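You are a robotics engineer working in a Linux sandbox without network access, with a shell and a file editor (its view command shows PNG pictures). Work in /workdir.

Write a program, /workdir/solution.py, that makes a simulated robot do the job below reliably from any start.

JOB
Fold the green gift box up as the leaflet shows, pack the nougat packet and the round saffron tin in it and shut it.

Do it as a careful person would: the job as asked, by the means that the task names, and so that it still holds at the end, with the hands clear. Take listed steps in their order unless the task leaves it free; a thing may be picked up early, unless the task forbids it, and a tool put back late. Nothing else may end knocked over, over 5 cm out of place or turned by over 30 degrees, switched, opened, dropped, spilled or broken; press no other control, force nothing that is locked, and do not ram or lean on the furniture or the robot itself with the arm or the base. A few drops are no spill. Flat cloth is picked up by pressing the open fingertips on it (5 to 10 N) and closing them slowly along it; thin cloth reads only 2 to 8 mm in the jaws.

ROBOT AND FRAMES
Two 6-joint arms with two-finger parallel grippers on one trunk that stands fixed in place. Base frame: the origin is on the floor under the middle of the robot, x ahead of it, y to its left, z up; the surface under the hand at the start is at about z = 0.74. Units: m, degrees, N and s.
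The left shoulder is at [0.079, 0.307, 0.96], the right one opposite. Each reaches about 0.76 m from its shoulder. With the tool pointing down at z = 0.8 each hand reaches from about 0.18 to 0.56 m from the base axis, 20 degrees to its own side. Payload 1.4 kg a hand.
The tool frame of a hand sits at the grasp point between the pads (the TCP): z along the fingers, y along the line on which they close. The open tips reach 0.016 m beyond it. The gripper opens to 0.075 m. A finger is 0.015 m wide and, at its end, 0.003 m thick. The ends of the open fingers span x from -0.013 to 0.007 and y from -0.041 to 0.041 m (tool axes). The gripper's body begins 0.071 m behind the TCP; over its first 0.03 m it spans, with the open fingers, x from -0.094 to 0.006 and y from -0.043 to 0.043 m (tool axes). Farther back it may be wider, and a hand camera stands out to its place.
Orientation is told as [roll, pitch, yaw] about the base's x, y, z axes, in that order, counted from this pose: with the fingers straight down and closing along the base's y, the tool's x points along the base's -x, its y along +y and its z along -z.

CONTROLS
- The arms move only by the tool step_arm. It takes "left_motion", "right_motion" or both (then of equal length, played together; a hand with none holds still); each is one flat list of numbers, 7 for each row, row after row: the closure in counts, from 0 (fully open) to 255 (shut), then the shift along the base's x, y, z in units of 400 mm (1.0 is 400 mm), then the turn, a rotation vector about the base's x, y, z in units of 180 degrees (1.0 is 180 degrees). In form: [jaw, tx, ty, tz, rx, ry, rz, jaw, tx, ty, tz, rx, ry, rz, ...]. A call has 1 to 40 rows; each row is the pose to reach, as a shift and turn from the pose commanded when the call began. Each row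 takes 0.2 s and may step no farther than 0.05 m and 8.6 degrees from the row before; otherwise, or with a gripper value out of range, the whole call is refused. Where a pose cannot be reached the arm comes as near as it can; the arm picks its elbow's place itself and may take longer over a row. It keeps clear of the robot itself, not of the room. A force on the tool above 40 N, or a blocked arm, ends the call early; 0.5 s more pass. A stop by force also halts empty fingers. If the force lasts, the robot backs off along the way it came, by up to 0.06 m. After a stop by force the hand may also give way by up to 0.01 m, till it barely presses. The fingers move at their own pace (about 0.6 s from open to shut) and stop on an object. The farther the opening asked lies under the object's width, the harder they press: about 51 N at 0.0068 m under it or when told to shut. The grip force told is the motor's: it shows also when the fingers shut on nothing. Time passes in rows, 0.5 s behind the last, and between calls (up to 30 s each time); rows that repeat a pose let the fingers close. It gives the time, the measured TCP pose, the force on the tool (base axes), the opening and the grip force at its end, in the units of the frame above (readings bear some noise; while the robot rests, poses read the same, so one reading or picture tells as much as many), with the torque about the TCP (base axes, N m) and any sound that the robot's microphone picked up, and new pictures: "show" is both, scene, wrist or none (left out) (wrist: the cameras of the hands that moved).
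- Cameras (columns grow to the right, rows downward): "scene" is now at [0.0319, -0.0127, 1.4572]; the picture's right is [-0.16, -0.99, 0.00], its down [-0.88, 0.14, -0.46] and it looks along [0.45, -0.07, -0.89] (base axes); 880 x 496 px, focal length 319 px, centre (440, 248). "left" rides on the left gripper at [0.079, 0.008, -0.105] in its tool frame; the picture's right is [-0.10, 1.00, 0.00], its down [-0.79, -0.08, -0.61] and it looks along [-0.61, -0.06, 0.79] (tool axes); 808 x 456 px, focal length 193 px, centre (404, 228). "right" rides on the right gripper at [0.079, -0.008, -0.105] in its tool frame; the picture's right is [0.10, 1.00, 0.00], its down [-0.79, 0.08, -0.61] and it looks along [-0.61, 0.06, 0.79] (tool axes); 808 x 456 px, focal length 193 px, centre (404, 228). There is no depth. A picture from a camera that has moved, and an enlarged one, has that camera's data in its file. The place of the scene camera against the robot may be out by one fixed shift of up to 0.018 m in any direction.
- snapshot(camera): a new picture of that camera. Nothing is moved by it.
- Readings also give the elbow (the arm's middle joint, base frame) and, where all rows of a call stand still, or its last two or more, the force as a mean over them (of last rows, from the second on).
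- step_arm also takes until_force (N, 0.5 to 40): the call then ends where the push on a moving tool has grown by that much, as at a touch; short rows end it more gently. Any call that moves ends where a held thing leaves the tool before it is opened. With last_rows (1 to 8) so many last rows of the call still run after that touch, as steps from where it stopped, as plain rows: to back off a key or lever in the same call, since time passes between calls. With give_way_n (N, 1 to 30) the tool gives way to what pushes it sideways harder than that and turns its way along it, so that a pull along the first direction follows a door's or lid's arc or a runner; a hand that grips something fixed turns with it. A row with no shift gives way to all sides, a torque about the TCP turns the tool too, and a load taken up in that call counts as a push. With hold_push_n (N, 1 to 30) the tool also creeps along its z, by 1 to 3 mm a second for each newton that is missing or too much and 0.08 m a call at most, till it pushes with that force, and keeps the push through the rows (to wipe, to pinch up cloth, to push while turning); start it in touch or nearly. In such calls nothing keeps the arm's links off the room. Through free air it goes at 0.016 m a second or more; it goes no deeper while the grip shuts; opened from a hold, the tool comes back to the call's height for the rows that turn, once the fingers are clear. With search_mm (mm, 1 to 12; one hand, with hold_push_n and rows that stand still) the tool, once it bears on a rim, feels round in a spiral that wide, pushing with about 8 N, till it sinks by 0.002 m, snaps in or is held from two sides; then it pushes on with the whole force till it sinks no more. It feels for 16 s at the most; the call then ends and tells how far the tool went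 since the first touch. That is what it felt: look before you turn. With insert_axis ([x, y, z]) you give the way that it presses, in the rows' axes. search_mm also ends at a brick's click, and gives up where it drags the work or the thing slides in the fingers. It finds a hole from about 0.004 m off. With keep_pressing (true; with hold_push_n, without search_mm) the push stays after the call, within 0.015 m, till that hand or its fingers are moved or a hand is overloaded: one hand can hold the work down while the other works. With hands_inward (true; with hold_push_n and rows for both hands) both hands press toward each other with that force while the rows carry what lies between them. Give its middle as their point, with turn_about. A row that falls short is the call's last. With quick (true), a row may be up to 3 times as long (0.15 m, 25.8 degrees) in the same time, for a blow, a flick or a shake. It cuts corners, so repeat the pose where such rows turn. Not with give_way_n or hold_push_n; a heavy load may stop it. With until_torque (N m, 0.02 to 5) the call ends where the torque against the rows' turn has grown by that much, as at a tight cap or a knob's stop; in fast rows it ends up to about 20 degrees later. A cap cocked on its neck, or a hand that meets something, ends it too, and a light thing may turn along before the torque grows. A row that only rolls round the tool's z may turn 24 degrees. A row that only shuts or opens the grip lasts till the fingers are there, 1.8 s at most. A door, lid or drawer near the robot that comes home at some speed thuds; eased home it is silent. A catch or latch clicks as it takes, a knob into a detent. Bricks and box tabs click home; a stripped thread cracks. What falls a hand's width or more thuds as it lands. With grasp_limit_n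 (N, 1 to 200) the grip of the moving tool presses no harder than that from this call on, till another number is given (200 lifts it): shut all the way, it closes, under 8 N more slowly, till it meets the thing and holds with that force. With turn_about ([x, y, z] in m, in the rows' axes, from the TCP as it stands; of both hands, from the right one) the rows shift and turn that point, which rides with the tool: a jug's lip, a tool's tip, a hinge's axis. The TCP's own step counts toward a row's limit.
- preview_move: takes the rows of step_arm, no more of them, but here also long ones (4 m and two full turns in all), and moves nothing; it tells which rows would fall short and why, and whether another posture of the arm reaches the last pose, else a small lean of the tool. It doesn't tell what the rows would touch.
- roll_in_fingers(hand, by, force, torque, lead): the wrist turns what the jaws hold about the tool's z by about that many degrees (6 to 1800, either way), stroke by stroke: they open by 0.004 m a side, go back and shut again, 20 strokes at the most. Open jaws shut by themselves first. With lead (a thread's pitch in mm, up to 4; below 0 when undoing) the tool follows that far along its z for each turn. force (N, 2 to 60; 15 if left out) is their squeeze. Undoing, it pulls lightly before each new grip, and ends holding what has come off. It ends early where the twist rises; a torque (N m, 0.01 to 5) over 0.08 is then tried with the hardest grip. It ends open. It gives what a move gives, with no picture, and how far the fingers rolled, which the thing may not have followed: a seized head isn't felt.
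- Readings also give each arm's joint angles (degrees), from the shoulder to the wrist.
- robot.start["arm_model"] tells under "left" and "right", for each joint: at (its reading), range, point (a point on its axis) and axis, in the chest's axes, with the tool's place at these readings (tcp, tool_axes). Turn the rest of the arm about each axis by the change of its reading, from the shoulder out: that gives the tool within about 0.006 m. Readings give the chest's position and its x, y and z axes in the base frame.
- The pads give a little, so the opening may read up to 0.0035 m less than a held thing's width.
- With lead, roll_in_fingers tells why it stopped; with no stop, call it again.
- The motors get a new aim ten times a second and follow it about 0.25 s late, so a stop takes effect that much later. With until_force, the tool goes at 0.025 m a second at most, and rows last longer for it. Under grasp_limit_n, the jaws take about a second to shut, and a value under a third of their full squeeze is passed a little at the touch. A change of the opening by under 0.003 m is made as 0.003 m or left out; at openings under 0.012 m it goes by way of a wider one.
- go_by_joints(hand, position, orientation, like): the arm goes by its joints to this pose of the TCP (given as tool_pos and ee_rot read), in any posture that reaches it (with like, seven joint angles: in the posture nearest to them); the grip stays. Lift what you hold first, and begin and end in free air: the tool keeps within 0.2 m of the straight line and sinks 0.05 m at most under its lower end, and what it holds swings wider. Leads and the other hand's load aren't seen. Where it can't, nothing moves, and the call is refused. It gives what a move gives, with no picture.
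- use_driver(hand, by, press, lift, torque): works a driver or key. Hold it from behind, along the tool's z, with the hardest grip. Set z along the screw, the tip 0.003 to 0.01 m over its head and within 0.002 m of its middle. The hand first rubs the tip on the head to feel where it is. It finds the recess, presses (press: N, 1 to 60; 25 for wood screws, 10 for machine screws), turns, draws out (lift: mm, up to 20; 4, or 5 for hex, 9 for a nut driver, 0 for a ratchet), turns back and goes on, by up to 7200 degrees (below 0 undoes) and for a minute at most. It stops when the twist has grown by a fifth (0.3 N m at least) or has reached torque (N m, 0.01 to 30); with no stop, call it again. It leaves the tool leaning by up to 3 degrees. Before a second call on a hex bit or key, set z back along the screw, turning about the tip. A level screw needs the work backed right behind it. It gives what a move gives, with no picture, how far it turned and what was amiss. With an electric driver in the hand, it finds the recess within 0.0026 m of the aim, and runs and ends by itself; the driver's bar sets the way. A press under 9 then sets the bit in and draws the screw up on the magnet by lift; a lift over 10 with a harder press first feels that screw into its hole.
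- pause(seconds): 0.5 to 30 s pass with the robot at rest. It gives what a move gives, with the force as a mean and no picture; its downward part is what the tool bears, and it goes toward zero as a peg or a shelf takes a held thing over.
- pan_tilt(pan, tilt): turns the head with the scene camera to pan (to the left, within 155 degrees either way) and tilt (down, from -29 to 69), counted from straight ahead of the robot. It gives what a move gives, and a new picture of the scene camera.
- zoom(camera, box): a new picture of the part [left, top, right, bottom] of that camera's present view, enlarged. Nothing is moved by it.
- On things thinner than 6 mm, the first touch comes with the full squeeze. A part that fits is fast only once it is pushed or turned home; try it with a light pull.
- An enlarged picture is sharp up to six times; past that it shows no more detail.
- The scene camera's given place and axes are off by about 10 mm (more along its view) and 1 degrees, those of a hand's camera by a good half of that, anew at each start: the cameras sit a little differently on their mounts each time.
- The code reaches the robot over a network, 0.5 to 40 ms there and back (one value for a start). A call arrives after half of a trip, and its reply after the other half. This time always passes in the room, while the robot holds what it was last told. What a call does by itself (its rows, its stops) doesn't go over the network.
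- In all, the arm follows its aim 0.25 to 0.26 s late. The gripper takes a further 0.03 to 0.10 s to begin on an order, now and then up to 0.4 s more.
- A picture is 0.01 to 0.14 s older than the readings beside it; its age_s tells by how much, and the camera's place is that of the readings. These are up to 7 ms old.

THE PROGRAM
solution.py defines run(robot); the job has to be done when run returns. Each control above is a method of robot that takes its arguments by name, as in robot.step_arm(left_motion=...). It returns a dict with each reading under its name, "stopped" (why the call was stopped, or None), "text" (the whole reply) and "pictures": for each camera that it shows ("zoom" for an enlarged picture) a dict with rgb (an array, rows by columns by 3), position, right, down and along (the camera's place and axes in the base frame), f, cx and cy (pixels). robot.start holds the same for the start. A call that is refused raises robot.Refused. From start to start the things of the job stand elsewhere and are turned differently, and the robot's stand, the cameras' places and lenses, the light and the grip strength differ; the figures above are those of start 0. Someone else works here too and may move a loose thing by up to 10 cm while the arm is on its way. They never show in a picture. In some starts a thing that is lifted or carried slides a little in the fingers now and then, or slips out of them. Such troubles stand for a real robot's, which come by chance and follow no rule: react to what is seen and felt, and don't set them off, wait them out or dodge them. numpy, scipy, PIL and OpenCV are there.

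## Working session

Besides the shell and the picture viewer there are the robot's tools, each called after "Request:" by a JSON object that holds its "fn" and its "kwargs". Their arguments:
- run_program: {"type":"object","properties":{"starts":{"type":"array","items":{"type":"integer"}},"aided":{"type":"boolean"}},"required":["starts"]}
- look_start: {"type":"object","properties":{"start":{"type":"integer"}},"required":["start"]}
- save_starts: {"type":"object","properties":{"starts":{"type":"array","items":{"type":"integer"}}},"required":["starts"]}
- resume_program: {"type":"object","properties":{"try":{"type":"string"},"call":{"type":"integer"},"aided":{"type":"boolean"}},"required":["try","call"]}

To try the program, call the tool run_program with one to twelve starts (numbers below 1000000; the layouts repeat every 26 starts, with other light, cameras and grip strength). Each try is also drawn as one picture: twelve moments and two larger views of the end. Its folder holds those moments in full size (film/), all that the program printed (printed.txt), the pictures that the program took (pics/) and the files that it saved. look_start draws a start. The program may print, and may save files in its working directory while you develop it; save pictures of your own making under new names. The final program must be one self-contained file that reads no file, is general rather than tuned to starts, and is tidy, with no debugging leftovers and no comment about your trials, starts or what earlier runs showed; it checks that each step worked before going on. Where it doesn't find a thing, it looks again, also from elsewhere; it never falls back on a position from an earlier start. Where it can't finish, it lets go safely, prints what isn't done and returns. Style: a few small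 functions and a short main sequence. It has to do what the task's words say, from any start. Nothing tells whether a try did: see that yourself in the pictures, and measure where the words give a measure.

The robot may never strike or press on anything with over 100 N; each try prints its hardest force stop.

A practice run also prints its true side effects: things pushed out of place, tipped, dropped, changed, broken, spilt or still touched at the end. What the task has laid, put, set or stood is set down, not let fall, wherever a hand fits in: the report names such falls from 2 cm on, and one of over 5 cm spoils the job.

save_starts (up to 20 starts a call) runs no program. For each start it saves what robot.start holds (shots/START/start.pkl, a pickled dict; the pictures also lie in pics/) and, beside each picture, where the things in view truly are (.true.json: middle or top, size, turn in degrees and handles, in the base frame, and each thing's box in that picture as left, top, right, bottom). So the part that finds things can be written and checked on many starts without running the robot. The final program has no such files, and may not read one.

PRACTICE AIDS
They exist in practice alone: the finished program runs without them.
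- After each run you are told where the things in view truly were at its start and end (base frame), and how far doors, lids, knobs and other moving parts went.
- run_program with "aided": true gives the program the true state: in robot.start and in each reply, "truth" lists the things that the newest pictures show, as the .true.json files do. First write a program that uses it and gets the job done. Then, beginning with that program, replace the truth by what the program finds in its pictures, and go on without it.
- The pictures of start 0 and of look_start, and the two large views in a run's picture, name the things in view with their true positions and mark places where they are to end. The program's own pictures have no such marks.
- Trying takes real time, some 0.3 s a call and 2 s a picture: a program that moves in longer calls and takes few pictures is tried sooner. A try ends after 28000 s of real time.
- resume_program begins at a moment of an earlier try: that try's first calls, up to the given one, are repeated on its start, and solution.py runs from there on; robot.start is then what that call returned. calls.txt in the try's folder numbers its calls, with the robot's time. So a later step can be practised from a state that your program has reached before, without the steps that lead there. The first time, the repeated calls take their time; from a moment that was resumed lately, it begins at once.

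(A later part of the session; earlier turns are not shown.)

```bash
cd /workdir && wc -l src/* dev/x1.py dev/h.py && cat src/a_arm.py src/b_card.py
```

```text
  291 src/a_arm.py
   52 src/b_card.py
  121 src/c_see.py
  119 src/d_find.py
  308 src/e_fold.py
  106 src/f_goods.py
  106 src/g_lid.py
   42 dev/x1.py
   74 dev/h.py
 1219 total
import contextlib
import re
from itertools import islice

import cv2
import numpy as np
from scipy.ndimage import map_coordinates
from scipy.optimize import least_squares

# Lengths are in mm. The box frame has its origin under the middle of the box's floor, x toward
# the lid, y to the left and z up. Hand poses are written for the left hand and mirrored for the right.
LEFT, RIGHT = 1, -1
NAME = {LEFT: 'left', RIGHT: 'right'}
TABLE = 740.0
STIFFNESS = np.array([80, 80, 80, 10, 10, 10]) * 1000.0
EASY_POSTURE = np.radians([0, 30, 80, 30, 90, 0])
# Spheres (x, y, z, radius) that wrap the hand, in tool axes.
HAND_SPHERES = np.array([[0, 30, 0, 15], [0, -30, 0, 15], [-75, 28, -72, 25], [-75, -28, -72, 25], [-20, 28, -72, 25],
                         [-20, -28, -72, 25], [-44, 0, -135, 42], [30, 0, -130, 25], [95, 0, -115, 36]])


class Failed(Exception):
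    """A step did not work."""


def turn(vector):
    return cv2.Rodrigues(np.asarray(vector, float))[0]


def turn_vector(matrix):
    return cv2.Rodrigues(matrix)[0].ravel()


def rx(deg): return turn([np.radians(deg), 0, 0])
def ry(deg): return turn([0, np.radians(deg), 0])
def rz(deg): return turn([0, 0, np.radians(deg)])
def sin(deg): return np.sin(np.radians(deg))
def cos(deg): return np.cos(np.radians(deg))


def aim(lean=0, pitch=0, yaw=0):
    """Tool axes: the hand leans outward and toward the robot; at yaw 90 the jaws close along x."""
    return rx(-lean) @ ry(-pitch) @ rz(-yaw) @ np.diag([-1.0, 1, -1])


class Pose:
    """A fingertip's place, the tool's axes, the opening, which tip (1, -1, 0 for midway) and the force to exert."""

    def __init__(self, p, axes, gap=0, tip=0, force=(0, 0, 0), grip=False):
        self.p, self.axes, self.gap, self.tip = np.array(p, float), axes, gap, tip
        self.force, self.grip = np.array(force, float), grip

    def but(self, by=0, **changes):
        return Pose(**{**vars(self), 'p': self.p + by, **changes})

    def slack(self):
        return self.but(force=(0, 0, 0))

    def back(self, distance):
        return self.slack().but(by=-distance * self.axes[:, 2])

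    def turned(self, matrix, about):
        return self.but(p=about + matrix @ (self.p - about), axes=matrix @ self.axes)

    def toward(self, other, t):
        def mix(a, b): return a + t * (b - a)
        axes = turn(t * turn_vector(other.axes @ self.axes.T)) @ self.axes
        return Pose(mix(self.p, other.p), axes, mix(self.gap, other.gap), mix(self.tip, other.tip),
                    mix(self.force, other.force), other.grip)

    def rows_to(self, other, step):
        angle = np.degrees(np.linalg.norm(turn_vector(other.axes @ self.axes.T)))
        return max(np.linalg.norm(other.p - self.p) / step, angle / min(6, step / 2 + 1),
                   np.linalg.norm(other.force - self.force) / 2.5, abs(other.gap - self.gap) / 15)

    def offset(self):
        return np.array([1.5, self.tip * (self.gap / 2 + 1), 16])

    def jaw(self):
        return 255 if self.grip else int(round(255 * (1 - np.clip(self.gap, 0, 75) / 75)))


class Arm:
    """Kinematics of one arm, and the joint angles that it was last sent to."""

    def __init__(self, start, side):
        model, used = start['arm_model'][NAME[side]], [0, 1, 3, 4, 5, 6]
        chest = np.array(start['chest position'])
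        self.side, self.name = side, NAME[side]
        self.at, self.limits = np.radians(model['at'])[used], np.radians(model['range'])[used]
        self.points = (np.array(model['point'])[used] + chest) * 1000
        self.axes = np.array([a / np.linalg.norm(a) for a in np.array(model['axis'])[used]])
        self.tcp, self.tool = (np.array(model['tcp']) + chest) * 1000, turn(turn_vector(np.array(model['tool_axes']).T))
        self.error, self.mount = np.zeros(6), np.zeros(6)
        self.sent, self.wanted, self.lead, self.pose = self.read(start), self.read(start), np.zeros(6), None
        self.target = np.r_[self.sent, 0]

    def read(self, reply):
        return np.radians(np.delete(reply[self.name + '_joint angles'], 2))

    def forward(self, q):
        """TCP, tool axes, Jacobian and a point on each joint's axis."""
        rot, shift, axes, points = np.eye(3), np.zeros(3), [], []
        for axis, point, angle in zip(self.axes, self.points, q - self.at):
            axes.append(rot @ axis)
            points.append(rot @ point + shift)
            rot = rot @ turn(axis * angle)
            shift = points[-1] - rot @ point
        tcp, axes, points = rot @ self.tcp + shift, np.array(axes), np.array(points)
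        return tcp, rot @ self.tool, np.vstack([np.cross(axes, tcp - points).T, axes.T]), points

    def inverse(self, tcp, axes, q):
        """Joint readings that truly put the tool there, or None."""
        weight = np.array([1, 1, 1, 200, 200, 200])
        for q in (q, EASY_POSTURE):
            for _ in range(40):
                p, rot, jac, _ = self.forward(q + self.error)
                miss, jac = np.r_[tcp - p, turn_vector(axes @ rot.T)] * weight, jac * weight[:, None]
                if np.linalg.norm(miss) < 0.05:
                    return q
                step = np.linalg.solve(jac.T @ jac + 30 * np.eye(6), jac.T @ miss)
                q = np.clip(q + step * min(1, 0.4 / np.abs(step).max()), *self.limits.T)
        return None

    def lag(self, q):
        """How far each joint trails its command; the shoulder's friction grows with the arm's reach."""
        joints = self.forward(q)[3]
        elbow, wrist = (joints[[2, 4]] - joints[1])[:, :2] @ (joints[4] - joints[1])[:2] / np.linalg.norm((joints[4] - joints[1])[:2])
        return np.radians([0.3, 0.35 + abs(0.00105 * elbow + 0.00175 * wrist), 0.75, 0.8, 0.88, 0.75])

    def rows_to(self, q):
        (p0, r0), (p1, r1) = self.forward(self.sent)[:2], self.forward(q)[:2]
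        return int(max(np.linalg.norm(p1 - p0) / 45, np.linalg.norm(turn_vector(r1 @ r0.T)) / np.radians(7.8))) + 1

    def spheres(self, q):
        tcp, rot, _, j = self.forward(q)
        links = [j[4], j[3], (2 * j[3] + j[2]) / 3, (j[3] + 2 * j[2]) / 3, j[2]]
        return np.vstack([tcp + HAND_SPHERES[:, :3] @ rot.T, links]), np.r_[HAND_SPHERES[:, 3], 50, 59, 50, 50, 60]


class Rig:
    """Moves both arms through poses given in the box frame, allowing for their soft, sticky joints."""

    def __init__(self, robot):
        self.robot, self.reply = robot, robot.start
        self.arms = {side: Arm(robot.start, side) for side in NAME}
        self.origin, self.yaw, self.folds, self.scene = np.array([370, 130, TABLE]), 0.0, {}, None

    def frame(self, side):
        return rz(self.yaw) @ np.diag([1.0, side, 1])

    def expect(self, side=0, **angles):
        """Note the angles at which creases should now stand; side 0 is for those in the middle."""
        self.folds.update({(side, panel.replace('_', ' ')): angle for panel, angle in angles.items()})

    def in_room(self, side, place, axes, gap=0):
        """The pose for a place in the base frame."""
        return Pose(self.frame(side).T @ (place - self.origin), rz(-side * self.yaw) @ axes, gap)

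    def tool(self, side, pose):
        frame = self.frame(side)
        return self.origin + frame @ (pose.p - pose.axes @ pose.offset()), frame @ pose.axes @ np.diag([1.0, side, 1])

    def pose_of(self, side, q, like):
        tcp, rot = self.arms[side].forward(q + self.arms[side].error)[:2]
        axes = self.frame(side).T @ rot @ np.diag([1.0, side, 1])
        return like.but(p=self.frame(side).T @ (tcp - self.origin) + axes @ like.offset(), axes=axes)

    def tip(self, side):
        """Where the fingertip is by the readings."""
        arm = self.arms[side]
        return self.pose_of(side, arm.read(self.reply), arm.pose).p

    def at(self, side):
        return self.arms[side].pose

    def set_box(self, origin, yaw):
        self.origin, self.yaw = np.array(origin, float), yaw
        for side, arm in self.arms.items():
            arm.pose = arm.pose and self.pose_of(side, arm.wanted, arm.pose)

    def solve(self, side, pose, q):
        q = self.arms[side].inverse(*self.tool(side, pose), q)
        if q is None:
            raise Failed('the %s hand cannot reach %s' % (NAME[side], pose.p.round()))
        return q

    def plan(self, paths, step, swing):
        """Joint angles and poses, row by row, for hands that keep in step; with swing, the first pose is reached by the joints."""
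        rows = {side: [(self.arms[side].wanted, self.at(side))] for side in paths}
        for index, goals in enumerate(zip(*paths.values())):
            legs = [(side, goal, *rows[side][-1]) for side, goal in zip(paths, goals)]
            if swing and index == 0:
                changes = [self.solve(side, goal, q) - q for side, goal, q, _ in legs]
                count = int(np.degrees(np.abs(changes).max()) / 4) + 1
                for (side, goal, q, _), change in zip(legs, changes):
                    rows[side] += [(q + change * (i + 1) / count, goal) for i in range(count)]
                continue
            count = int(max(last.rows_to(goal, step) for _, goal, _, last in legs)) + 1
            for side, goal, q, last in legs:
                for i in range(count):
                    between = last.toward(goal, (i + 1) / count)
                    q = self.solve(side, between, q)
                    rows[side].append((q, between))
        return {side: plan[1:] for side, plan in rows.items()}

    def targets(self, side, rows):
        """Joint targets that lead the wanted ones by the friction's lag and by the force to exert."""
        arm, out = self.arms[side], []
        for q, pose in rows:
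            arm.lead = np.clip(arm.lead + (q - arm.wanted) / np.radians(0.15), -1, 1)
            arm.wanted, arm.pose = q, pose
            push = arm.forward(q + arm.error)[2][:3].T @ self.frame(side) @ pose.force / STIFFNESS
            target = np.clip(q + arm.lag(q) * arm.lead + push, arm.limits[:, 0] + 0.005, arm.limits[:, 1] - 0.005)
            arm.target = np.r_[target, pose.jaw()]
            out.append(arm.target)
        return out

    def send(self, targets, options):
        """One call with the first of the targets (rows of {side: joints and jaw}); gives those that remain."""
        starts = {side: self.arms[side].forward(self.arms[side].sent)[:2] for side in targets[0]}
        motions, done = {side: [] for side in starts}, [0]
        while done[-1] < len(targets) and len(done) <= 40:
            row = targets[done[-1]]
            parts = max(self.arms[side].rows_to(target[:6]) for side, target in row.items())
            for side, target in row.items():
                arm, (p0, r0) = self.arms[side], starts[side]
                arm.sent = arm.sent + (target[:6] - arm.sent) / parts
                p, r = arm.forward(arm.sent)[:2]
                motions[side] += [target[6], *((p - p0) / 400), *(turn_vector(r @ r0.T) / np.pi)]
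            done.append(done[-1] + (parts == 1))
        self.reply = self.robot.step_arm(**{NAME[s] + '_motion': [float(v) for v in m] for s, m in motions.items()}, **options)
        stopped = self.reply['stopped'] or ''.join(re.findall(r'out of reach[^(]*\b%d\b' % (len(done) - 1), self.reply['text']))
        if 'left the tool' in stopped:
            for arm in self.arms.values():
                arm.sent = arm.read(self.reply)
            still = {side: arm.target for side, arm in self.arms.items()}
            return [{**still, **row} for row in targets[done[int(re.search(r'row (\d+)', stopped).group(1)) - 1]:]]
        if stopped:
            for side in NAME:
                self.restart(side)
            raise Failed('a move ended early: ' + stopped)
        return targets[done[-1]:]

    def move(self, paths, step=12, swing=False, hold=1, **options):
        """Run one hand or both ({side: pose or poses}) along straight lines, step mm a row."""
        plans = self.plan({side: p if isinstance(p, list) else [p] for side, p in paths.items()}, step, swing)
        targets = [dict(zip(plans, row)) for row in zip(*[self.targets(side, plan) for side, plan in plans.items()])]
        targets += targets[-1:] * hold
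        while targets:
            targets = self.send(targets, options)

    def restart(self, side):
        """Command the arm to where it is, so that later moves count from a known pose."""
        arm, now = self.arms[side], self.reply
        arm.sent, arm.wanted, arm.lead = arm.read(now), arm.read(now), np.zeros(6)
        arm.pose = self.pose_of(side, arm.wanted, arm.pose.slack())
        arm.target = np.r_[arm.sent, arm.pose.jaw()]
        with contextlib.suppress(self.robot.Refused):
            self.reply = self.robot.go_by_joints(hand=arm.name, position=now[arm.name + '_tool_pos'],
                                                 orientation=now[arm.name + '_ee_rot'], like=now[arm.name + '_joint angles'])

    def width(self, side):
        return self.reply[NAME[side] + '_grip_width'] * 1000

    def room(self, paths):
        """Least slack (mm or degrees) along the paths: to joint limits, the trunk and the other arm."""
        slack, spheres = [], {s: [a.spheres(a.wanted)] for s, a in self.arms.items()}
        for side, poses in paths.items():
            arm, q, spheres[side] = self.arms[side], EASY_POSTURE, []
            for pose in poses:
                q = arm.inverse(*self.tool(side, pose), q)
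                if q is None:
                    return -99
                slack.append(3 * np.degrees(np.abs(arm.limits - q[:, None]).min()))
                centres, radii = arm.spheres(q)
                spheres[side].append((centres, radii))
                slack.append((np.linalg.norm(np.maximum(centres[:, [0, 2]] - [160, 875], 0), axis=1) - radii).min())
        slack += [(np.linalg.norm(a[:, None] - b, axis=2) - ra[:, None] - rb).min()
                  for a, ra in spheres[LEFT] for b, rb in spheres[RIGHT]]
        return min(slack)

    def choose(self, paths_for, choices, enough=20):
        """The first of the choices whose paths leave enough room, else the roomiest."""
        rooms = []
        for choice in choices:
            rooms.append(self.room(paths_for(choice)))
            if rooms[-1] >= enough:
                break
        return choices[int(np.argmax(rooms))]


# The left half of the flat blank. Each panel: parent, a point on its crease, the turn that folds it, outline.
PANELS = {
    'floor': (None, None, None, [(-56.5, 0), (-56.5, 93), (56.5, 93), (56.5, 0)]),
    'front': ('floor', (-56.5, 0), ry, [(-105.5, 0), (-106.5, 4.5), (-110, 9), (-116, 11), (-116, 91.5), (-56.5, 91.5), (-56.5, 0)]),
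    'back': ('floor', (56.5, 0), lambda a: ry(-a), [(56.5, 0), (56.5, 91.5), (116, 91.5), (116, 0)]),
    'lid': ('back', (116, 0), lambda a: ry(-a), [(116, 0), (116, 83.5), (226.5, 83.5), (226.5, 0)]),
    'tuck': ('lid', (226.5, 0), lambda a: ry(-a), [(226.5, 0), (226.5, 78), (259, 78), (267, 76.4), (274, 71.5), (279, 64.5), (280.5, 56.5), (280.5, 0)]),
    'front ear': ('front', (0, 90), rx, [(-114.5, 90), (-112, 118), (-99, 144), (-62, 144), (-58.8, 141), (-58.8, 90)]),
    'back ear': ('back', (0, 90), rx, [(58.8, 90), (58.8, 141), (62, 144), (99, 144), (112, 118), (114.5, 90)]),
    'outer': ('floor', (0, 93), rx, [(-58, 93), (-58.3, 152), (58.3, 152), (58, 93)]),
    'top': ('outer', (0, 152), rx, [(-58.3, 152), (-54.5, 159), (54.5, 159), (58.3, 152)]),
    'inner': ('top', (0, 159), rx, [(-54.3, 159), (-51, 218.5), (51, 218.5), (54.3, 159)]),
    'wing': ('lid', (0, 82), rx, [(119, 82), (121.8, 93.6), (128.7, 105), (138.7, 115.3), (151.5, 124.7), (166, 133.1), (203.3, 133.1), (220.3, 82)]),
}


def placed(panel, angles):
    """The turn and shift that take a panel from the flat blank to its place, with its creases at these angles."""
    parent, crease, fold, _ = PANELS[panel]
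    if parent is None:
        return np.eye(3), np.zeros(3)
    (rot, shift), own, crease = placed(parent, angles), fold(angles.get(panel, 0)), np.array([*crease, 1.5])
    return rot @ own, shift + rot @ (crease - own @ crease)


def on(panel, angles, x, y, z=1.5):
    rot, shift = placed(panel, angles)
    return shift + rot @ [x, y, z]


def finger_points():
    """Points on the edges of the shut fingers, in tool axes from between their tips."""
    d = np.arange(0, 69, 1.5)
    wide = np.interp(d, [0, 10, 30, 45, 55, 68], [-5.5, -14.5, -36.5, -51.5, -65.5, -95])
    thick = np.interp(d, [0, 25, 68], [2, 7, 28])
    return np.vstack([np.c_[5.5 + t * (wide - 5.5), sign * (thick + t * (2.5 - thick)), -d]
                      for t in np.linspace(0, 1, 9) for sign in (1, -1)])


FINGER = finger_points()


def behind(panel, angles, x, y, axes, face=-1):
    """Shut fingers with their tips at (x, y) of a panel, just touching its outer (-1) or inner (1) face."""
    rot, shift = placed(panel, angles)
    points = FINGER @ axes.T @ rot + [x, y, 0]
    outline = np.float32(PANELS[panel][3])
    over = [cv2.pointPolygonTest(outline, (float(p[0]), abs(float(p[1]))), False) >= 0 for p in points]
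    depth = 1.5 + (-face * points[over, 2]).max()
    return Pose(shift + rot @ [x, y, 1.5 + face * depth], axes)
```

```bash
cd /workdir && cat src/c_see.py src/d_find.py dev/h.py dev/x1.py
```

```text
SHARED = ('front', 'back', 'lid', 'tuck')
CREASES = [(0, p) for p in SHARED] + [(s, p) for s in NAME for p in PANELS if p not in SHARED + ('floor',)]
RIMS = {panel: np.vstack([np.linspace(a, b, int(np.hypot(*np.subtract(b, a)) / 5) + 1, endpoint=False)
                          for a, b in zip(corners, corners[1:] + corners[:1])]) for panel, (*_, corners) in PANELS.items()}


def half(folds, side):
    return {panel: angle for (s, panel), angle in folds.items() if s in (0, side)}


class View:
    """A picture, how green and how much like the table each pixel is, and the camera."""

    def __init__(self, picture, camera=None):
        self.rgb = cv2.GaussianBlur(picture['rgb'].astype(np.float32), (0, 0), 0.8)
        red, green = self.rgb[..., 0], self.rgb[..., 1]
        hue = (green - red) / (green + red + 12)
        self.green = np.clip((hue - 0.02) / 0.1, 0, 1)
        self.bare = np.float32((hue < -0.04) | (hue < 0.04) & (red > 150))
        self.f, self.centre = picture['f'], np.array([picture['cx'], picture['cy']]) - 0.5
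        axes = turn(turn_vector(np.array([picture[k] for k in ('right', 'down', 'along')]).T))
        self.place, self.axes = camera or (np.array(picture['position']) * 1000, axes)

    def project(self, points):
        local = (points - self.place) @ self.axes
        return self.centre + self.f * local[..., :2] / np.maximum(local[..., 2:], 10)

    def at_height(self, pixels, z):
        rays = np.insert((pixels - self.centre) / self.f, 2, 1, axis=-1) @ self.axes.T
        return self.place + rays * (z - self.place[2]) / rays[..., 2:]

    def rims(self, origin, yaw, folds):
        """Pixels along the rim of each panel's near face."""
        out = []
        for side in NAME:
            frame, angles = rz(yaw) @ np.diag([1.0, side, 1]), half(folds, side)
            for panel, rim in RIMS.items():
                rot, shift = placed(panel, angles)
                rot, shift = frame @ rot, origin + frame @ shift
                out.append(self.project(shift + rim @ rot[:, :2].T + 3 * rot[:, 2] * ((self.place - shift) @ rot[:, 2] > 1.5)))
        return out

    def shape(self, rims, shrink=1):
        mask = np.zeros(np.array(self.green.shape) // shrink, np.float32)
        for rim in rims:
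            cv2.fillPoly(mask, [np.int32(rim * 16 / shrink)], 1, shift=4)
        return mask


def sample(image, pixels):
    return map_coordinates(image, [pixels[..., 1], pixels[..., 0]], order=1)


def match_edges(view, rims, reach):
    """For the rim points on the card's outline: their indices, outward normals and the way to the edge in the picture."""
    points, mask = np.vstack(rims), view.shape(rims)
    normals = np.vstack([np.roll(rim, 1, 0) - np.roll(rim, -1, 0) for rim in rims])[:, ::-1] * [1, -1]
    normals /= np.linalg.norm(normals, axis=1, keepdims=True) + 1e-9
    covered = sample(mask, points[:, None] + np.array([-7, -3, 3, 7])[:, None] * normals[:, None]) @ [1, 1, -1, -1]
    index = np.flatnonzero(np.abs(covered) > 1.8)
    normals, steps = normals[index] * np.sign(covered[index, None]), np.arange(-reach - 4.5, reach + 4.6, 0.5)
    lines = points[index, None] + steps[:, None] * normals[:, None]
    green, bare, steps = sample(view.green, lines), sample(view.bare, lines), steps[9:-9]
    score = (green[:, 7:-11] - green[:, 11:-7]) * green[:, 3:-15] * bare[:, 18:]
    best = (score * np.exp(-0.5 * (steps / reach) ** 2)).argmax(1)
    found = score[np.arange(len(best)), best] > 0.25
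    return index[found], normals[found], steps[best[found]]


def fit_edges(view, rims_for, spread, reaches):
    """The small changes, of about this spread, that lay rims_for(changes) on the picture, and how many points agree."""
    x = np.zeros(len(spread))
    for reach in reaches:
        rims = rims_for(x * spread)
        index, normals, way = match_edges(view, rims, reach)
        slopes = np.array([((np.vstack(rims_for((x + d) * spread)) - np.vstack(rims))[index] * normals).sum(1) / 1e-3
                           for d in 1e-3 * np.eye(len(x))]).T
        step = np.zeros(len(x))
        for scale in np.geomspace(reach, 0.5 + reach / 8, 6):
            weighted = slopes.T / (scale ** 2 + (way - slopes @ step) ** 2) / 4
            step = np.linalg.solve(weighted @ slopes + np.eye(len(x)), weighted @ way - x)
        x += step
    return x * spread, int((np.abs(way - slopes @ step) < 1.2).sum())


def search_box(view, origin, yaw, folds):
    """The place and turn at which the card's shape best covers the green of the picture."""
    seen = cv2.resize(view.green - view.bare, None, fx=0.25, fy=0.25, interpolation=cv2.INTER_AREA)
    for turns in (range(-40, 41, 8), range(-6, 7, 2)):
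        tries = []
        for change in turns:
            shape = view.shape(view.rims(origin, yaw + change, folds), 4)
            template = (2 * shape - cv2.dilate(shape, np.ones((7, 7))))
            scores = cv2.matchTemplate(np.pad(seen, 50), template, cv2.TM_CCORR)
            tries.append(cv2.minMaxLoc(scores)[1::2] + (change,))
        _, spot, change = max(tries)
        origin, yaw = view.at_height(view.project(origin) + 4 * (np.array(spot) - 50), TABLE), yaw + change
    return origin, yaw


def fit_box(view, origin, yaw, folds):
    """Place, turn and folds of the box, and how many points agree."""
    def state(x):
        return origin + [*x[:2], 0], yaw + x[2], {**folds, **{c: folds[c] + d for c, d in zip(loose, x[3:])}}
    loose = [c for c in CREASES if c in folds]
    x, count = fit_edges(view, lambda x: view.rims(*state(x)), np.r_[10, 10, 4, [6] * len(loose)], (24, 16, 10, 6, 4, 2))
    return count, *state(x)


def fit_camera(view, origin, yaw):
    """Correct the view's camera by the flat blank; gives how many points agree."""
    place, axes = view.place, view.axes

    def rims_for(x):
        view.place, view.axes = place + x[:3], turn(x[3:]) @ axes
        return view.rims(origin, yaw, {})
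    x, count = fit_edges(view, rims_for, np.r_[[15] * 3, [0.06] * 3], (36, 28, 20, 12, 8, 5, 3, 2))
    rims_for(x)
    return count


# Hand poses (fingertip, then lean, pitch and yaw) from which a hand's camera sees the flat blank.
VIEWS = [(-60, 60, 130, 10, 0, 0), (0, 90, 130, 25, 5, 80), (-30, 30, 130, 20, 20, 40), (0, 0, 110, 50, -10, -30),
         (-20, 20, 110, 50, 30, -30), (-40, 160, 110, 65, 25, -20), (-100, 160, 110, 0, 20, -30), (-40, 80, 70, -10, 10, -30),
         (80, 180, 90, -10, 30, 90), (-20, 40, 70, 20, 30, 120), (40, 100, 110, 40, 25, 110), (60, 120, 90, 40, -10, 90),
         (30, 90, 70, 30, -5, 70)]
PARK = {LEFT: [350, 400, 930], RIGHT: [350, -160, 930]}


def park(rig, *sides):
    rig.move({s: rig.in_room(s, PARK[s], aim(20, 10, 20), rig.at(s).gap if rig.at(s) else 0) for s in sides}, swing=True)


def glance(rig, place, width):
    """An enlarged picture of the scene camera."""
    middle, size = rig.scene.project(place), rig.scene.f * width / np.array([1660, 2945])
    reply = rig.robot.zoom(camera='scene', box=[int(v) for v in (*(middle - size), *(middle + size))])
    return View(reply['pictures']['zoom'], (rig.scene.place, rig.scene.axes))


def starts_for(rig, view):
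    return (rig.origin, rig.yaw), search_box(view, rig.origin, rig.yaw, rig.folds)


def look(rig, view=None):
    """Measure where the box is and how it is folded."""
    view = view or glance(rig, rig.origin + [75, 0, 0], 780)
    count, origin, yaw, folds = max((fit_box(view, *start, rig.folds) for start in starts_for(rig, view)), key=lambda fit: fit[0])
    LOOKED(rig, view, count, origin, yaw, folds)  #D
    if count < 50:
        raise Failed('the box is not to be seen')
    rig.set_box(origin, yaw)
    rig.folds = folds
    return view


def camera_on_blank(rig, view):
    """How many points agree, and the camera's place and axes in the frame of the flat blank."""
    fits, given = [], (view.place, view.axes)
    for origin, yaw in starts_for(rig, view):
        view.place, view.axes = given
        fits.append((fit_camera(view, origin, yaw), rz(-yaw) @ (view.place - origin), rz(-yaw) @ view.axes))
    return max(fits, key=lambda fit: fit[0])


def hand_view(rig, side):
    """The newest picture of a hand's camera, placed by the known errors, and that camera's nominal mount."""
    arm = rig.arms[side]
    view, q = View(rig.reply['pictures'][arm.name]), arm.read(rig.reply)
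    tcp, rot = arm.forward(q)[:2]
    shift, tilt = rot.T @ (view.place - tcp), rot.T @ view.axes
    tcp, rot = arm.forward(q + arm.error)[:2]
    view.place, view.axes = tcp + rot @ (shift + arm.mount[:3]), rot @ turn(arm.mount[3:]) @ tilt
    return view, shift, tilt


def shoot(rig, side, where):
    """The joint readings, the camera's nominal mount and its true place over the blank, or None."""
    pose = Pose(where[:3], aim(*where[3:]))
    if rig.room({side: [pose]}) < 8:
        return None
    rig.move({side: pose}, swing=True, hold=2, show='wrist')
    view, shift, tilt = hand_view(rig, side)
    count, place, axes = camera_on_blank(rig, view)
    return (side, rig.arms[side].read(rig.reply), shift, tilt, place, axes) if count > 110 else None


def fit_arms(rig, shots):
    """Find the errors of the joints and camera mounts, and the blank's true place, that explain the shots."""
    spread = np.r_[20, 20, 1.5, np.tile(np.r_[[0.045] * 6, [5] * 3, [0.01] * 3], 2)]

    def unpack(x):
        x = x * spread
        return rig.origin + [*x[:2], 0], rig.yaw + x[2], {LEFT: x[3:15], RIGHT: x[15:]}

    def misses(x):
        (origin, yaw, errors), out = unpack(x), [x]
        for side, q, shift, tilt, place, axes in shots:
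            tcp, rot = rig.arms[side].forward(q + errors[side][:6])[:2]
            out += [tcp + rot @ (shift + errors[side][6:9]) - origin - rz(yaw) @ place,
                    230 * turn_vector(rot @ turn(errors[side][9:]) @ tilt @ (rz(yaw) @ axes).T)]
        return np.concatenate(out)
    fit = least_squares(misses, np.zeros(len(spread)), loss='soft_l1', f_scale=2)
    origin, yaw, errors = unpack(fit.x)
    for side, arm in rig.arms.items():
        arm.error, arm.mount = np.split(errors[side], 2)
        LOG('cal', NAME[side], np.degrees(arm.error), errors[side][6:9], np.degrees(errors[side][9:]))  #D
    LOG('res', np.sqrt((fit.fun[27:].reshape(-1, 6) ** 2).mean(0)), np.abs(fit.fun[27:]).max().round(1), len(shots))  #D
    pickle.dump(shots, open('shots%d.pkl' % len(shots), 'wb'))  #D
    rig.set_box(origin, yaw)


def calibrate(rig, count):
    """Learn the arms' errors and the scene camera's place from the flat blank, which must lie still meanwhile."""
    look(rig)
    for _ in range(3):
        before, shots = rig.origin, {}
        for side in NAME:
            shots[side] = list(islice(filter(None, (shoot(rig, side, where) for where in VIEWS)), count))
            park(rig, side)
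        view = look(rig)
        if np.linalg.norm(rig.origin - before) < 2 and min(map(len, shots.values())) >= count / 2:
            break
    else:
        raise Failed('the hands cannot get a steady view of the blank')
    _, place, axes = camera_on_blank(rig, view)
    fit_arms(rig, shots[LEFT] + shots[RIGHT])
    rig.scene.place, rig.scene.axes = rig.origin + rz(rig.yaw) @ place, rz(rig.yaw) @ axes


def find_blank(rig):
    park(rig, LEFT, RIGHT)
    for pan in (0, 25, -25):
        rig.scene = View(rig.robot.pan_tilt(pan=pan, tilt=62)['pictures']['scene'])
        with contextlib.suppress(Failed):
            look(rig, rig.scene)
            return
    raise Failed('the blank is not to be seen')


# ---- development harness
import pickle, os, sys, traceback, time
np.set_printoptions(precision=1, suppress=True, linewidth=220)
OUT = []; TRUE = {}; LAST = {}; DRY = False
def LOG(*a):
    if not DRY: open('log.txt', 'a').write(' '.join(map(str, a)) + '\n')
class Count:
    def __init__(s, r): s.r = r; s.n = 0; s.start = r.start; s.Refused = getattr(r, 'Refused', KeyError); s.last = None
    def __getattr__(s, k):
        def f(**a):
            s.n += 1; s.last = r = getattr(s.r, k)(**a)
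            ex = [l for l in r['text'].split('\n') if not l.startswith(('clock', 'left_', 'right_', 'chest', 'head', 'left joints', 'right joints', 'stops so far'))]
            if ex and k in ('step_arm', 'pause'): LOG('  !%d' % s.n, str(ex)[:160])
            return r
        return f
def I(v): return '(' + ','.join('%d' % round(x) for x in v) + ')'
def key(name):
    w = name.split()[3:]; s = {'left': 1, 'right': -1}.get(w[0], 0); w = ' '.join(w[1:] if s else w)
    return s, {'front wall': 'front', 'back wall': 'back', 'tuck flap': 'tuck', 'outer wall': 'outer', 'wall top': 'top', 'inner wall': 'inner', 'lid wing': 'wing'}.get(w, w)
def short(k): return {1: 'L', -1: 'R', 0: ''}[k[0]] + {'front': 'FW', 'back': 'BW', 'lid': 'LID', 'tuck': 'TK', 'front ear': 'fe', 'back ear': 'be', 'outer': 'ow', 'top': 'tp', 'inner': 'iw', 'wing': 'wg'}[k[1]]
def news(A, origin, yaw, folds={}):
    o = []; r = A.robot.last
    for t in r.get('truth') or []:
        TRUE[t['name']] = t
        if t['name'] == 'green gift box':
            d = np.array(t['centre']) * 1000 - origin - [0, 0, 1]; dy = t['yaw'] + 90 - yaw
            if np.abs(d).max() > 1.6 or abs(dy) > 1 or t['tilt']: o.append('box%s%.0f' % (I(d), dy) + (' tilt %s' % t['tilt'] if t['tilt'] else ''))
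        elif 'now' in t and t['name'].startswith('green'):
            k = key(t['name']); bad = k in folds and abs(folds[k] - t['now']) > 6
            if abs(t['now'] - LAST.get(k, 0)) > 2.5 or bad: LAST[k] = t['now']; o.append(short(k) + '=%.0f' % t['now'] + ('[%.0f]' % folds[k] if bad else ''))
    return ' '.join(sorted(o))
def tips(A): return ' '.join('%s%s w%.0f' % (NAME[s][0], I(A.tip(s) - A.at(s).p), A.width(s)) for s in NAME if A.at(s) and abs(A.at(s).p[1]) < 245)
def T(A, cam=None, tag=''):
    if DRY: return
    o = ''
    if PEEK and 'truth' in A.robot.start: A.robot.snapshot(camera=NAME.get(cam, 'scene')); o = news(A, A.origin, A.yaw)
    f = sys._getframe(1); LOG('T%d' % A.robot.n, f.f_code.co_name, tag, o, '|', tips(A))
PEEK = True
def LOOKED(A, view, count, origin, yaw, folds):
    f = sys._getframe(2)
    LOG('L%d' % A.robot.n, f.f_code.co_name, 'n%d' % count, 'moved%s%.0f' % (I((origin - A.origin)[:2]), yaw - A.yaw), news(A, origin, yaw, folds), '|', tips(A))
    p = next(iter(A.robot.last['pictures'].values()))
    pickle.dump(dict(pic={**p, 'rgb': cv2.imencode('.png', p['rgb'])[1]}, cam=(view.place, view.axes), before=(A.origin, A.yaw, dict(A.folds)), after=(origin, yaw, folds), truth=A.robot.last.get('truth'), where=f.f_code.co_name), open('look%03d.pkl' % A.robot.n, 'wb'))
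def SAW(A, name, score, top, yaw):
    r = A.robot.last; t = [t for t in r.get('truth') or [] if name in t['name']]; b = TRUE.get('green gift box'); news(A, A.origin, A.yaw)
    LOG('S%d' % A.robot.n, name[:3], '%.2f' % score, I(top), yaw, *(['true-seen', I(np.array([*t[0]['centre'][:2], t[0]['foot_top_z'][1]]) * 1000 - top), t[0]['yaw'], t[0]['tilt']] if t else []))
    p = next(iter(r['pictures'].values()))
def pack(o):
    if type(o).__name__ in ('Arm', 'Pose', 'View'): return ('@', type(o).__name__, pack({k: v for k, v in vars(o).items() if k not in ('rgb', 'green', 'bare')}))
    if isinstance(o, dict): return {k: pack(v) for k, v in o.items()}
    return o
def unpack(o):
    if isinstance(o, tuple) and len(o) == 3 and isinstance(o[0], str) and o[0] == '@':
        x = object.__new__(globals()[o[1]]); vars(x).update(unpack(o[2])); return x
    if isinstance(o, dict): return {k: unpack(v) for k, v in o.items()}
    return o
def stages(robot, todo, resume=None):
    if resume:
        d = unpack(pickle.load(open('/workdir/runs/%s/%s.pkl' % resume, 'rb')))
        A = object.__new__(Rig); A.robot = Count(robot); A.reply = robot.start; A.robot.n = d.pop('n'); vars(A).update(d)
    else: A = Rig(Count(robot))
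    if DRY: A.origin = np.array(robot.BOX)
    t0 = time.time()
    for f in todo:
        try: f(A)
        except Failed as e:
            m = 'FAILED %s: %s %s' % (f.__name__, str(e)[:110], ['%s:%d' % (f.name, f.lineno) for f in traceback.extract_tb(e.__traceback__)][1:-1])
            if DRY: print(m, file=sys.stderr); park(A, LEFT, RIGHT); continue
            print(m); LOG(m); return
        if not DRY: pickle.dump(pack({**{k: v for k, v in vars(A).items() if k not in ('robot', 'reply')}, 'n': A.robot.n}), open(f.__name__ + '.pkl', 'wb'))
        LOG('==', f.__name__, A.robot.n, '%.0fs' % (time.time() - t0))
    print('done')
X = float(os.environ.get('X', 395)); SB = int(os.environ.get('SB', RIGHT))
Y = float(os.environ.get('Y', 130))
TWO = Pose([0, 0, 3], aim(0, 10), 70)
def front_ear(A):
    press(A, LEFT, Pose([0, 55, 3], aim(25, 2, 90), 60), 20); look(A)
    lift_by_ear(A, RIGHT, 'front'); lift(A, LEFT, 20); park(A, RIGHT)
def front(A): crease_front(A, RIGHT)
ACROSS = Pose([10, 45, 3], aim(30, 2, 90), 56)
def near(A): return 408 - A.y / 5
def back_ear(A):
    shift(A, near(A), A.y, -2)
    press(A, RIGHT, ACROSS, 20); look(A)
    lift_by_ear(A, LEFT, 'back'); lift(A, RIGHT); park(A, LEFT, RIGHT)
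def back(A):
    press(A, LEFT, Pose([-8, 40, 3], aim(0, 20, 90)), 20); look(A)
    crease_back(A, RIGHT)
def ears(A):
    shift(A, near(A), A.y, 1.5)
    for s in (LEFT, RIGHT):
        press(A, -s, Pose([4, 42, 3], aim(36, 2, 90), 52), 16); look(A)
        fold_ear(A, s, 'back'); fold_ear(A, s, 'front')
        if s == LEFT: lift(A, -s); park(A, LEFT, RIGHT)
def right(A):
    square(A, RIGHT, 'back'); square(A, RIGHT, 'front'); park(A, RIGHT); look(A)
    roll_side(A, RIGHT); click_side(A, RIGHT); draw_to(A, RIGHT, 395, max(75, A.y - 100))
def left(A):
    press(A, RIGHT, Pose([0, 35, 3], aim(30, 3, 90), 48), 18); look(A)
    roll_side(A, LEFT); click_side(A, LEFT); draw_to(A, LEFT, 385, 90)
def setup(A):
    find_blank(A); calibrate(A, 3)
    A.y = max(Y, clear_of_board(A)) if not DRY else A.origin[1]; LOG('y', A.y); park(A, RIGHT)
    slide(A, min(410, A.origin[0] + 108), A.y, 1.5)
    calibrate(A, 13); look(A)
def goods(A):
    pack_in(A, NOUGAT, -30, 4); pack_in(A, TIN, 30, 8); park(A, RIGHT); look(A)
def wings(A): fold_wings(A)
def tuck(A): fold_tuck(A)
def shut(A): shut_lid(A)
ALL = [setup, front_ear, front, back_ear, back, ears, right, left, goods, wings, tuck, shut]
def run(robot):
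    if DRY: return stages(robot, ALL)
    stages(robot, ALL[9:], ('112_start4', 'goods'))
```

```bash
cd /workdir && cat src/e_fold.py
```

```text
END = {'front': -1, 'back': 1}
# The way of a flat panel's edge as it is pried up: y, z and the panel's slope.
EAR_ARC = [(90 + 54 * cos(a), 54 * sin(a), a) for a in (0, 18, 28, 38, 48)]
FLAP_ARC = [(218.5, 0, 0), (215.5, 20, 5), (208, 36, 14), (199, 48, 22), (189, 57, 28)]
# By an ear's angle: how high it is pushed, and the hand's lean, pitch and yaw.
EAR_AIM = {'front': [(-60, 36, 0, 12, 90), (-30, 36, 10, 20, 90), (0, 36, 30, 20, 90), (35, 30, 40, 22, 70), (70, 25, 45, 20, 60),
                     (100, 23, 45, 15, 65), (115, 23, 40, 10, 65), (130, 23, 35, 0, 65), (142, 23, 25, 0, 65), (155, 23, 25, -10, 85)],
           'back': [(0, 18, 50, 8, 0), (35, 20, 50, 15, 0), (70, 22, 42, 28, 25), (100, 22, 40, 30, 35), (120, 22, 40, 28, 55),
                    (155, 22, 38, 28, 60)]}
# Rolling a side wall: the outer wall's angle, that of the two creases above it, the hand's lean, its opening and its force in y and z.
ROLL = [(36, 12, 60, 0, 0, 0), (50, 11, 60, 14, -0.8, 0.5), (65, 16, 60, 36, -1.3, 0.3), (80, 22, 55, 58, -2, 0), (90, 30, 45, 72, -2, -1),
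        (90, 38, 36, 72, -2, -2), (90, 45, 28, 68, -2, -2.5), (90, 53, 20, 60, -1.5, -3), (90, 62, 12, 48, -1, -3.5),
        (90, 72, 5, 33, -1, -3), (90, 82, 0, 24, 0, -2)]


def keyed(x, table):
    table = np.array(table, float)
    return [np.interp(x, table[:, 0], column) for column in table.T[1:]]


def press(rig, side, pose, force):
    rig.move({side: [pose.but(by=[0, 0, 45]), pose.but(by=[0, 0, 12]), pose.but(by=[0, 0, -2]), pose.but(force=[0, 0, -force])]}, swing=True)


def lift(rig, side, by=70):
    rig.move({side: [rig.at(side).slack(), rig.at(side).slack().but(by=[0, 0, by])]}, hold=0)


def pinch(rig, side, force):
    rig.move({side: rig.at(side).but(grip=True, gap=3)}, hold=5, grasp_limit_n=force)
    if rig.width(side) < 1:
        raise Failed('the %s hand closed on nothing' % NAME[side])


def let_go(rig, side, gap, back):
    rig.move({side: rig.at(side).slack().but(grip=False, gap=gap)}, hold=3)
    rig.move({side: rig.at(side).back(back)}, hold=0, grasp_limit_n=200)


def stands_at(rig, x, y, yaw, within):
    return np.linalg.norm(rig.origin[:2] - [x, y]) < within and abs(rig.yaw - yaw) < within / 3.5


def slide(rig, x, y, yaw):
    """Draw the flat blank over the table with the fingertips on its side flaps."""
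    goal, holds = np.array([x, y, TABLE]), [Pose([0, 180, 3], aim(lean, 1, 90), 40) for lean in (20, 32, 8)]
    for _ in range(5):
        if stands_at(rig, x, y, yaw, 8):
            break
        for side in NAME:
            way = (goal - rig.origin) @ rig.frame(side)
            press(rig, side, rig.choose(lambda p: {side: [p, p.but(by=way), p.but(by=[0, 0, 70])]}, holds), 10)
        marks = {side: rig.tip(side) for side in NAME}
        rig.set_box(goal, yaw)
        ways = {side: (marks[side] - rig.tip(side)) * [1, 1, 0] for side in NAME}
        along = {side: way / np.linalg.norm(way) for side, way in ways.items()}
        for _ in range(8):
            rig.move({s: rig.at(s).but(by=ways[s], force=4 * along[s] + [0, 0, -10]) for s in NAME}, step=10)
            ways = {s: along[s] * max(0, (marks[s] - rig.tip(s)) @ along[s] + 4) for s in NAME}
            LOG('  miss', *[I(marks[s] - rig.tip(s)) for s in NAME])  #D
            if np.abs([*ways.values()]).max() < 2:
                break
        rests = {side: rig.at(side).but(p=[*rig.tip(side)[:2], 3], force=[0, 0, -8]) for side in NAME}
        rig.move({side: [rest, rest.slack(), rest.slack().but(by=[0, 0, 70])] for side, rest in rests.items()}, hold=0)
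        park(rig, LEFT, RIGHT)
        look(rig)


def draw_to(rig, side, x, y, yaw=0):
    """Draw the box to a new place by the wall in the hand and leave it there."""
    held = rig.at(side)
    rig.set_box([x, y, TABLE], yaw)
    rig.move({side: held}, hold=2)
    let_go(rig, side, 35, 70)
    park(rig, side)
    look(rig)


def shift(rig, x, y, yaw):
    """Bring the box to a place by its front wall."""
    for _ in range(3):
        if stands_at(rig, x, y, yaw, 7):
            break
        take = Pose([-56.5, 35, 42], aim(8, 0, 90), 45)
        rig.move({LEFT: [take.back(55), take]}, swing=True)
        pinch(rig, LEFT, 25)
        draw_to(rig, LEFT, x, y, yaw)


def pry(rig, side, x, arc, axes, push, gap, **bend):
    """Lift a flat panel's edge by a finger's friction till its crease keeps a bend, then get under it."""
    y = arc[0][0]
    edge = Pose([x, y + 1, 5 * abs(axes[2, 0])], axes, 70, 1)
    beside = edge.but(by=[0, 9, 0])
    above = [beside.but(by=[0, 0, 30]), beside.but(by=[0, 0, 8])]
    rising = [edge.but(by=[0, at - y, z], force=rx(slope) @ [0, -push, 0]) for at, z, slope in arc]
    rig.move({side: above}, swing=True, hold=0)
    for down in (2.5, 4, 3, 5):
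        rig.move({side: [beside.but(by=[0, 0, -3]), beside.but(force=[0, 0, -down]), edge.but(force=[0, -2.5, -down]),
                         edge.but(force=[0, -push, -down])]}, step=4)
        rig.move({side: rising[:2]}, step=6)
        T(rig, side, tag='up')  #D
        if rig.tip(side)[1] > rising[1].p[1] - 15:
            break
        rig.move({side: above}, hold=0)
    else:
        raise Failed('the finger keeps slipping off the edge')
    low = Pose([x, y + 14, 3], aim(44, 10), gap, 1)
    rig.move({side: rising[2:]}, step=6)
    T(rig, side, tag='top')  #D
    rig.move({side: [rising[-1].slack(), low.but(by=[0, 4, 30], axes=axes, gap=70), low.but(by=[0, 4, 14], gap=70),
                     low.but(by=[0, 4, 8]), low]}, hold=0)
    rig.expect(side, **bend)
    look(rig)
    rig.move({side: rig.at(side).but(p=[x, y - 15, 3])}, step=6, hold=0)


def ear_grip(wall, angle, ear=45):
    angles = {wall: angle, wall + ' ear': ear}
    return Pose(on(wall + ' ear', angles, END[wall] * 87, 123), placed(wall, angles)[0] @ aim(90 - ear, 7 - 7 * END[wall]), 3, grip=True)


def lift_by_ear(rig, side, wall):
    """Break a wall's crease by lifting one of its ears."""
    pry(rig, side, END[wall] * 82, EAR_ARC, aim(7, 8), 8, 40, **{wall + '_ear': 12})
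    rig.move({side: [rig.at(side).but(p=[END[wall] * 86, 124, 20]), ear_grip(wall, 0).but(gap=14, grip=False)]}, step=6)
    pinch(rig, side, 30)
    T(rig, side)  #D
    rig.move({side: [ear_grip(wall, a) for a in range(6, 49, 6)]})
    T(rig, side)  #D
    rig.move({side: [ear_grip(wall, a) for a in range(42, 20, -6)]})
    let_go(rig, side, 30, 50)
    flat = Pose([END[wall] * 68, 133, 3], aim(25, 10))
    rig.move({side: [flat.but(by=[0, 0, 45]), flat.but(force=[0, 0, -2]), flat.but(by=[0, 10, 60])]}, step=8)
    rig.expect(side, **{wall + '_ear': 10})
    rig.expect(**{wall: 19})
    look(rig)


def wing_grip(angle, lid=0):
    wing = np.interp(angle + lid, [0, 21, 50, 70, 90, 110, 130, 170], [35, 25, 18, 8, 0, -8, -15, -22])
    angles = {'back': angle, 'lid': lid, 'wing': wing}
    return Pose(on('wing', angles, 184, 112), placed('lid', angles)[0] @ aim(90 - wing, -3), 3, grip=True)


def back_push(angle, force):
    along = ry(-np.interp(angle, [130, 160], [155, 172]))
    return Pose(on('back', {'back': angle}, 106, 25, -0.5), aim(15, -20, 90), force=along @ [0, 0, force])


def crease_back(rig, side):
    """One hand swings the lid and the back wall over by a wing; the other presses the crease so that the wall stands."""
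    under = wing_grip(18).but(grip=False, gap=70, tip=1, p=[180, 110, 12])
    rig.move({side: [under.but(by=[0, 45, 30]), under.but(by=[0, 40, 0]), under, wing_grip(21).but(grip=False, gap=40)]}, swing=True)
    pinch(rig, side, 200)
    rig.move({side: [wing_grip(a, (a - 20) / 5).but(force=ry(-a) @ [0, 0, a / 60]) for a in range(25, 81, 5)]
              + [wing_grip(88, 10).but(force=[-1, 0, -3.5])]})
    rig.expect(back=86, lid=12)
    T(rig, side)  #D
    holder = rig.at(-side).slack()
    rig.move({-side: [holder.but(by=by) for by in ([0, 0, 0], [0, 0, 12], [-4, 70, 14], [-15, 150, 20])]
              + [Pose([-20, 225, 45], aim(12, 20, 90)), Pose([50, 200, 80], aim(15, -10, 90))]}, hold=0)
    rig.move({side: [wing_grip(a, 14).but(force=[0, 0, -3.5]) for a in range(97, 133, 5)]})
    rig.expect(back=134, lid=10)
    rig.expect(side, wing=-18)
    rig.expect(-side, back_ear=0)
    look(rig)
    rig.move({-side: back_push(125, 0).but(by=[0, 0, 35])})
    T(rig, side)  #D
    steps = [(130, 0, 132, 14, -3), (138, 5, 138, 8, -2), (145, 10, 144, 0, 0), (150, 16, 148, -15, 0), (152, 20, 150, -35, 0),
             (154, 20, 150, -58, 0), (156, 20, 153, -25, 0)]
    rig.move({-side: [back_push(a, f) for a, f, *_ in steps],
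              side: [wing_grip(a, lid).but(force=[0, 0, f]) for *_, a, lid, f in steps]}, step=6)
    T(rig, side)  #D
    let_go(rig, side, 60, 25)
    rig.move({side: Pose([10, 190, 120], aim(65), 60)}, swing=True, hold=0)
    rig.move({-side: back_push(160, 24)}, hold=15)
    T(rig, side)  #D
    easing = [back_push(a, f) for a, f in ((150, 12), (140, 6), (125, 3), (110, 0), (95, 0))]
    rig.move({-side: easing + [Pose([108, 30, 66], aim(20, -6, 90))]}, step=6, hold=0)
    rig.move({-side: Pose([110, 200, 80], aim(15, 0, 90))}, hold=0)
    rig.expect(back=93, lid=-18)
    rig.expect(side, back_ear=-40, wing=-4)
    rig.expect(-side, back_ear=-40)
    park(rig, LEFT, RIGHT)
    look(rig)


def front_edge(angle):
    """A finger hooked on the front wall's raised edge."""
    deep, lean, pitch, push, raising = keyed(angle, [(15, 9, 28, 20, 4, 1), (30, 10, 30, 24, 4.5, 2), (50, 13, 34, 26, 3.5, 2)])
    axes = aim(lean, pitch, 90)
    return Pose(on('front', {'front': angle}, -116, 30, -1) + deep * axes[:, 2], axes, force=[push, 0, raising])


def front_push(angle, share=1):
    pitch, force, slant = keyed(angle, [(50, 28, 3, 0), (90, 8, 4, 0), (105, 3, 7, -3), (115, -1, 11, -5), (125, -4, 13, -5),
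                                        (135, -3, 14, -2), (147, -2, 18, 5), (160, -1, 22, 10)])
    spot = behind('front', {'front': angle}, -106, 42, aim(38, pitch, 90))
    return spot.but(force=ry(angle + slant) @ [0, 0, force * share])


def crease_front(rig, side):
    press(rig, -side, Pose([50, 25, 3], aim(33, 0, 90), 70), 20)
    look(rig)
    start = front_edge(15).slack().but(by=[-12, 0, 0])
    rig.move({side: [start.but(by=[-5, 15, 50]), start]}, swing=True)
    rig.move({side: [front_edge(a) for a in (15, 30, 42)]}, step=6)
    T(rig, side)  #D
    rig.move({side: [front_push(a) for a in range(55, 106, 10)]}, step=7)
    T(rig, side)  #D
    rig.move({side: [front_push(a) for a in (110, 115, 120, 125, 135, 141, 147, 153, 158)]}, step=7, hold=8)
    T(rig, side)  #D
    easing = [front_push(a, max(0, a - 95) / 120) for a in range(150, 84, -13)]
    rig.move({side: easing + [easing[-1].but(by=[-12, 0, 0])]}, step=6)
    rig.move({side: rig.at(side).back(70)}, hold=0)
    rig.expect(front=92)
    for s in NAME:
        rig.expect(s, front_ear=-40)
    lift(rig, -side)
    park(rig, LEFT, RIGHT)
    look(rig)


def ear_push(wall, ear, force):
    angles = {wall: 92 + np.interp(ear, [0, 40, 90, 150], [0, 4, 0, -8]), wall + ' ear': ear}
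    height, *slant = keyed(ear, EAR_AIM[wall])
    spot = behind(wall + ' ear', angles, END[wall] * (56.5 + height), 129, aim(*slant))
    return spot.but(force=placed(wall + ' ear', angles)[0] @ [0, 0, force])


def fold_ear(rig, side, wall):
    """Sweep an ear far in, so that it springs back to about square."""
    if wall == 'back':
        path = [Pose([108, 112, 15], aim(50, 3)), Pose([85, 122, 16], aim(50, 5))]
    else:
        path = [ear_push(wall, e, max(0, 0.4 + e / 100)) for e in range(-60, 0, 15)]
    path += [ear_push(wall, e, 0.4 + e / 100) for e in range(0, 151, 15)]
    rig.move({side: Pose([0, 220, 100], aim(45, 10, 20))}, swing=True, hold=0)
    rig.move({side: [path[0].back(65), path[0]]}, swing=True)
    rig.expect(side, **{wall + '_ear': 82})
    rig.move({side: path[1:]}, step=8, hold=2)
    T(rig, side)  #D
    rig.move({side: [ear_push(wall, e, max(0, e - 90) / 60) for e in (135, 120, 100, 80, 65)]}, step=10, hold=0)
    rig.move({side: rig.at(side).back(70)}, hold=0)
    look(rig)


def ear_top(wall, angle):
    pitch = {'front': 8, 'back': 32}[wall] + END[wall] * (angle - 85)
    return Pose(on(wall + ' ear', {wall: angle, wall + ' ear': 88}, END[wall] * 84, 122), aim(4 - 4 * END[wall], pitch), 3, grip=True)


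def square(rig, side, wall):
    """Set a wall upright by its folded ear."""
    take = ear_top(wall, 76).but(grip=False, gap=34, by=[0, 3, 0])
    rig.move({side: [take.back(55), take]}, swing=True)
    pinch(rig, side, 10)
    rig.move({side: [ear_top(wall, 85), ear_top(wall, 92), ear_top(wall, 97).but(force=[-END[wall] * 2, 0, -2])]}, step=4, hold=3)
    T(rig, side)  #D
    rig.move({side: ear_top(wall, 90)}, hold=0)
    let_go(rig, side, 30, 55)


def under_outer(angle, force):
    return Pose(on('outer', {'outer': angle}, -3, 145, -2), aim(54, 14), force=rx(angle) @ [0, 0, force])


def over_inner(outer, curl, lean, gap, push, down):
    tip = on('inner', {'outer': outer, 'top': curl, 'inner': curl}, -6, 197, -1)
    return Pose(tip, aim(lean, np.interp(lean, [30, 60], [28, 16])), gap, -1, [0, push, down])


def roll_side(rig, side):
    """Stand a side wall up and roll it over the ears, ending with both its layers in the jaws."""
    pry(rig, side, 0, FLAP_ARC, aim(15, 15), 7, 0, top=14)
    rig.move({side: [Pose([-3, 192, 24], aim(50, 12)), Pose([-3, 165, 17], aim(52, 14)), under_outer(16, 0)]}, step=7)
    rig.move({side: [under_outer(a, f) for a, f in ((25, 2), (35, 3), (50, 3), (65, 2), (80, 2), (90, 2))]}, step=5)
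    T(rig, side)  #D
    rig.move({side: [under_outer(a, 0) for a in (70, 50, 38)] + [over_inner(*ROLL[0])]}, step=8)
    rig.expect(side, outer=90, top=80, inner=100, front_ear=90, back_ear=90)
    rig.move({side: [over_inner(*step) for step in ROLL[1:6]]}, step=7)
    T(rig, side)  #D
    rig.move({side: [over_inner(*step) for step in ROLL[6:9]]}, step=7)
    T(rig, side)  #D
    rig.move({side: [over_inner(*step) for step in ROLL[9:]]}, step=7)
    T(rig, side)  #D
    seated = Pose([-6, 85.5, 14], aim(-4, 26), 17, -1, [0, 6, 0])
    rig.move({side: [Pose([-6, 74, 17], aim(0, 26), 24, -1, [0, 1, -1]), Pose([-6, 80, 14], aim(-3, 26), 21, -1, [0, 4, 0]), seated]},
             step=4, hold=2)
    rig.move({side: seated.but(gap=10, force=[0, 2, -2], grip=True)}, hold=6, grasp_limit_n=22)
    T(rig, side)  #D


def click_side(rig, side):
    """Tip the gripped wall till its tabs click into the floor."""
    rig.move({side: rig.at(side).but(force=[0, 0, -10])})
    rig.move({-side: [rig.at(-side).slack(), rig.at(-side).back(95)]}, hold=0)
    park(rig, -side)
    for lean in (-10, -17, -24):
        rig.move({side: rig.at(side).but(axes=aim(lean, 26), gap=10 - 0.4 * lean, force=[0, 0, -14])}, step=4, hold=2)
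        if 'click' in rig.reply['text']:
            break
    else:
        raise Failed('the tabs of the %s wall did not click' % NAME[side])
    rig.move({side: rig.at(side).but(axes=aim(0, 26), gap=10, force=[0, 0, -2])}, step=4, hold=0)
```

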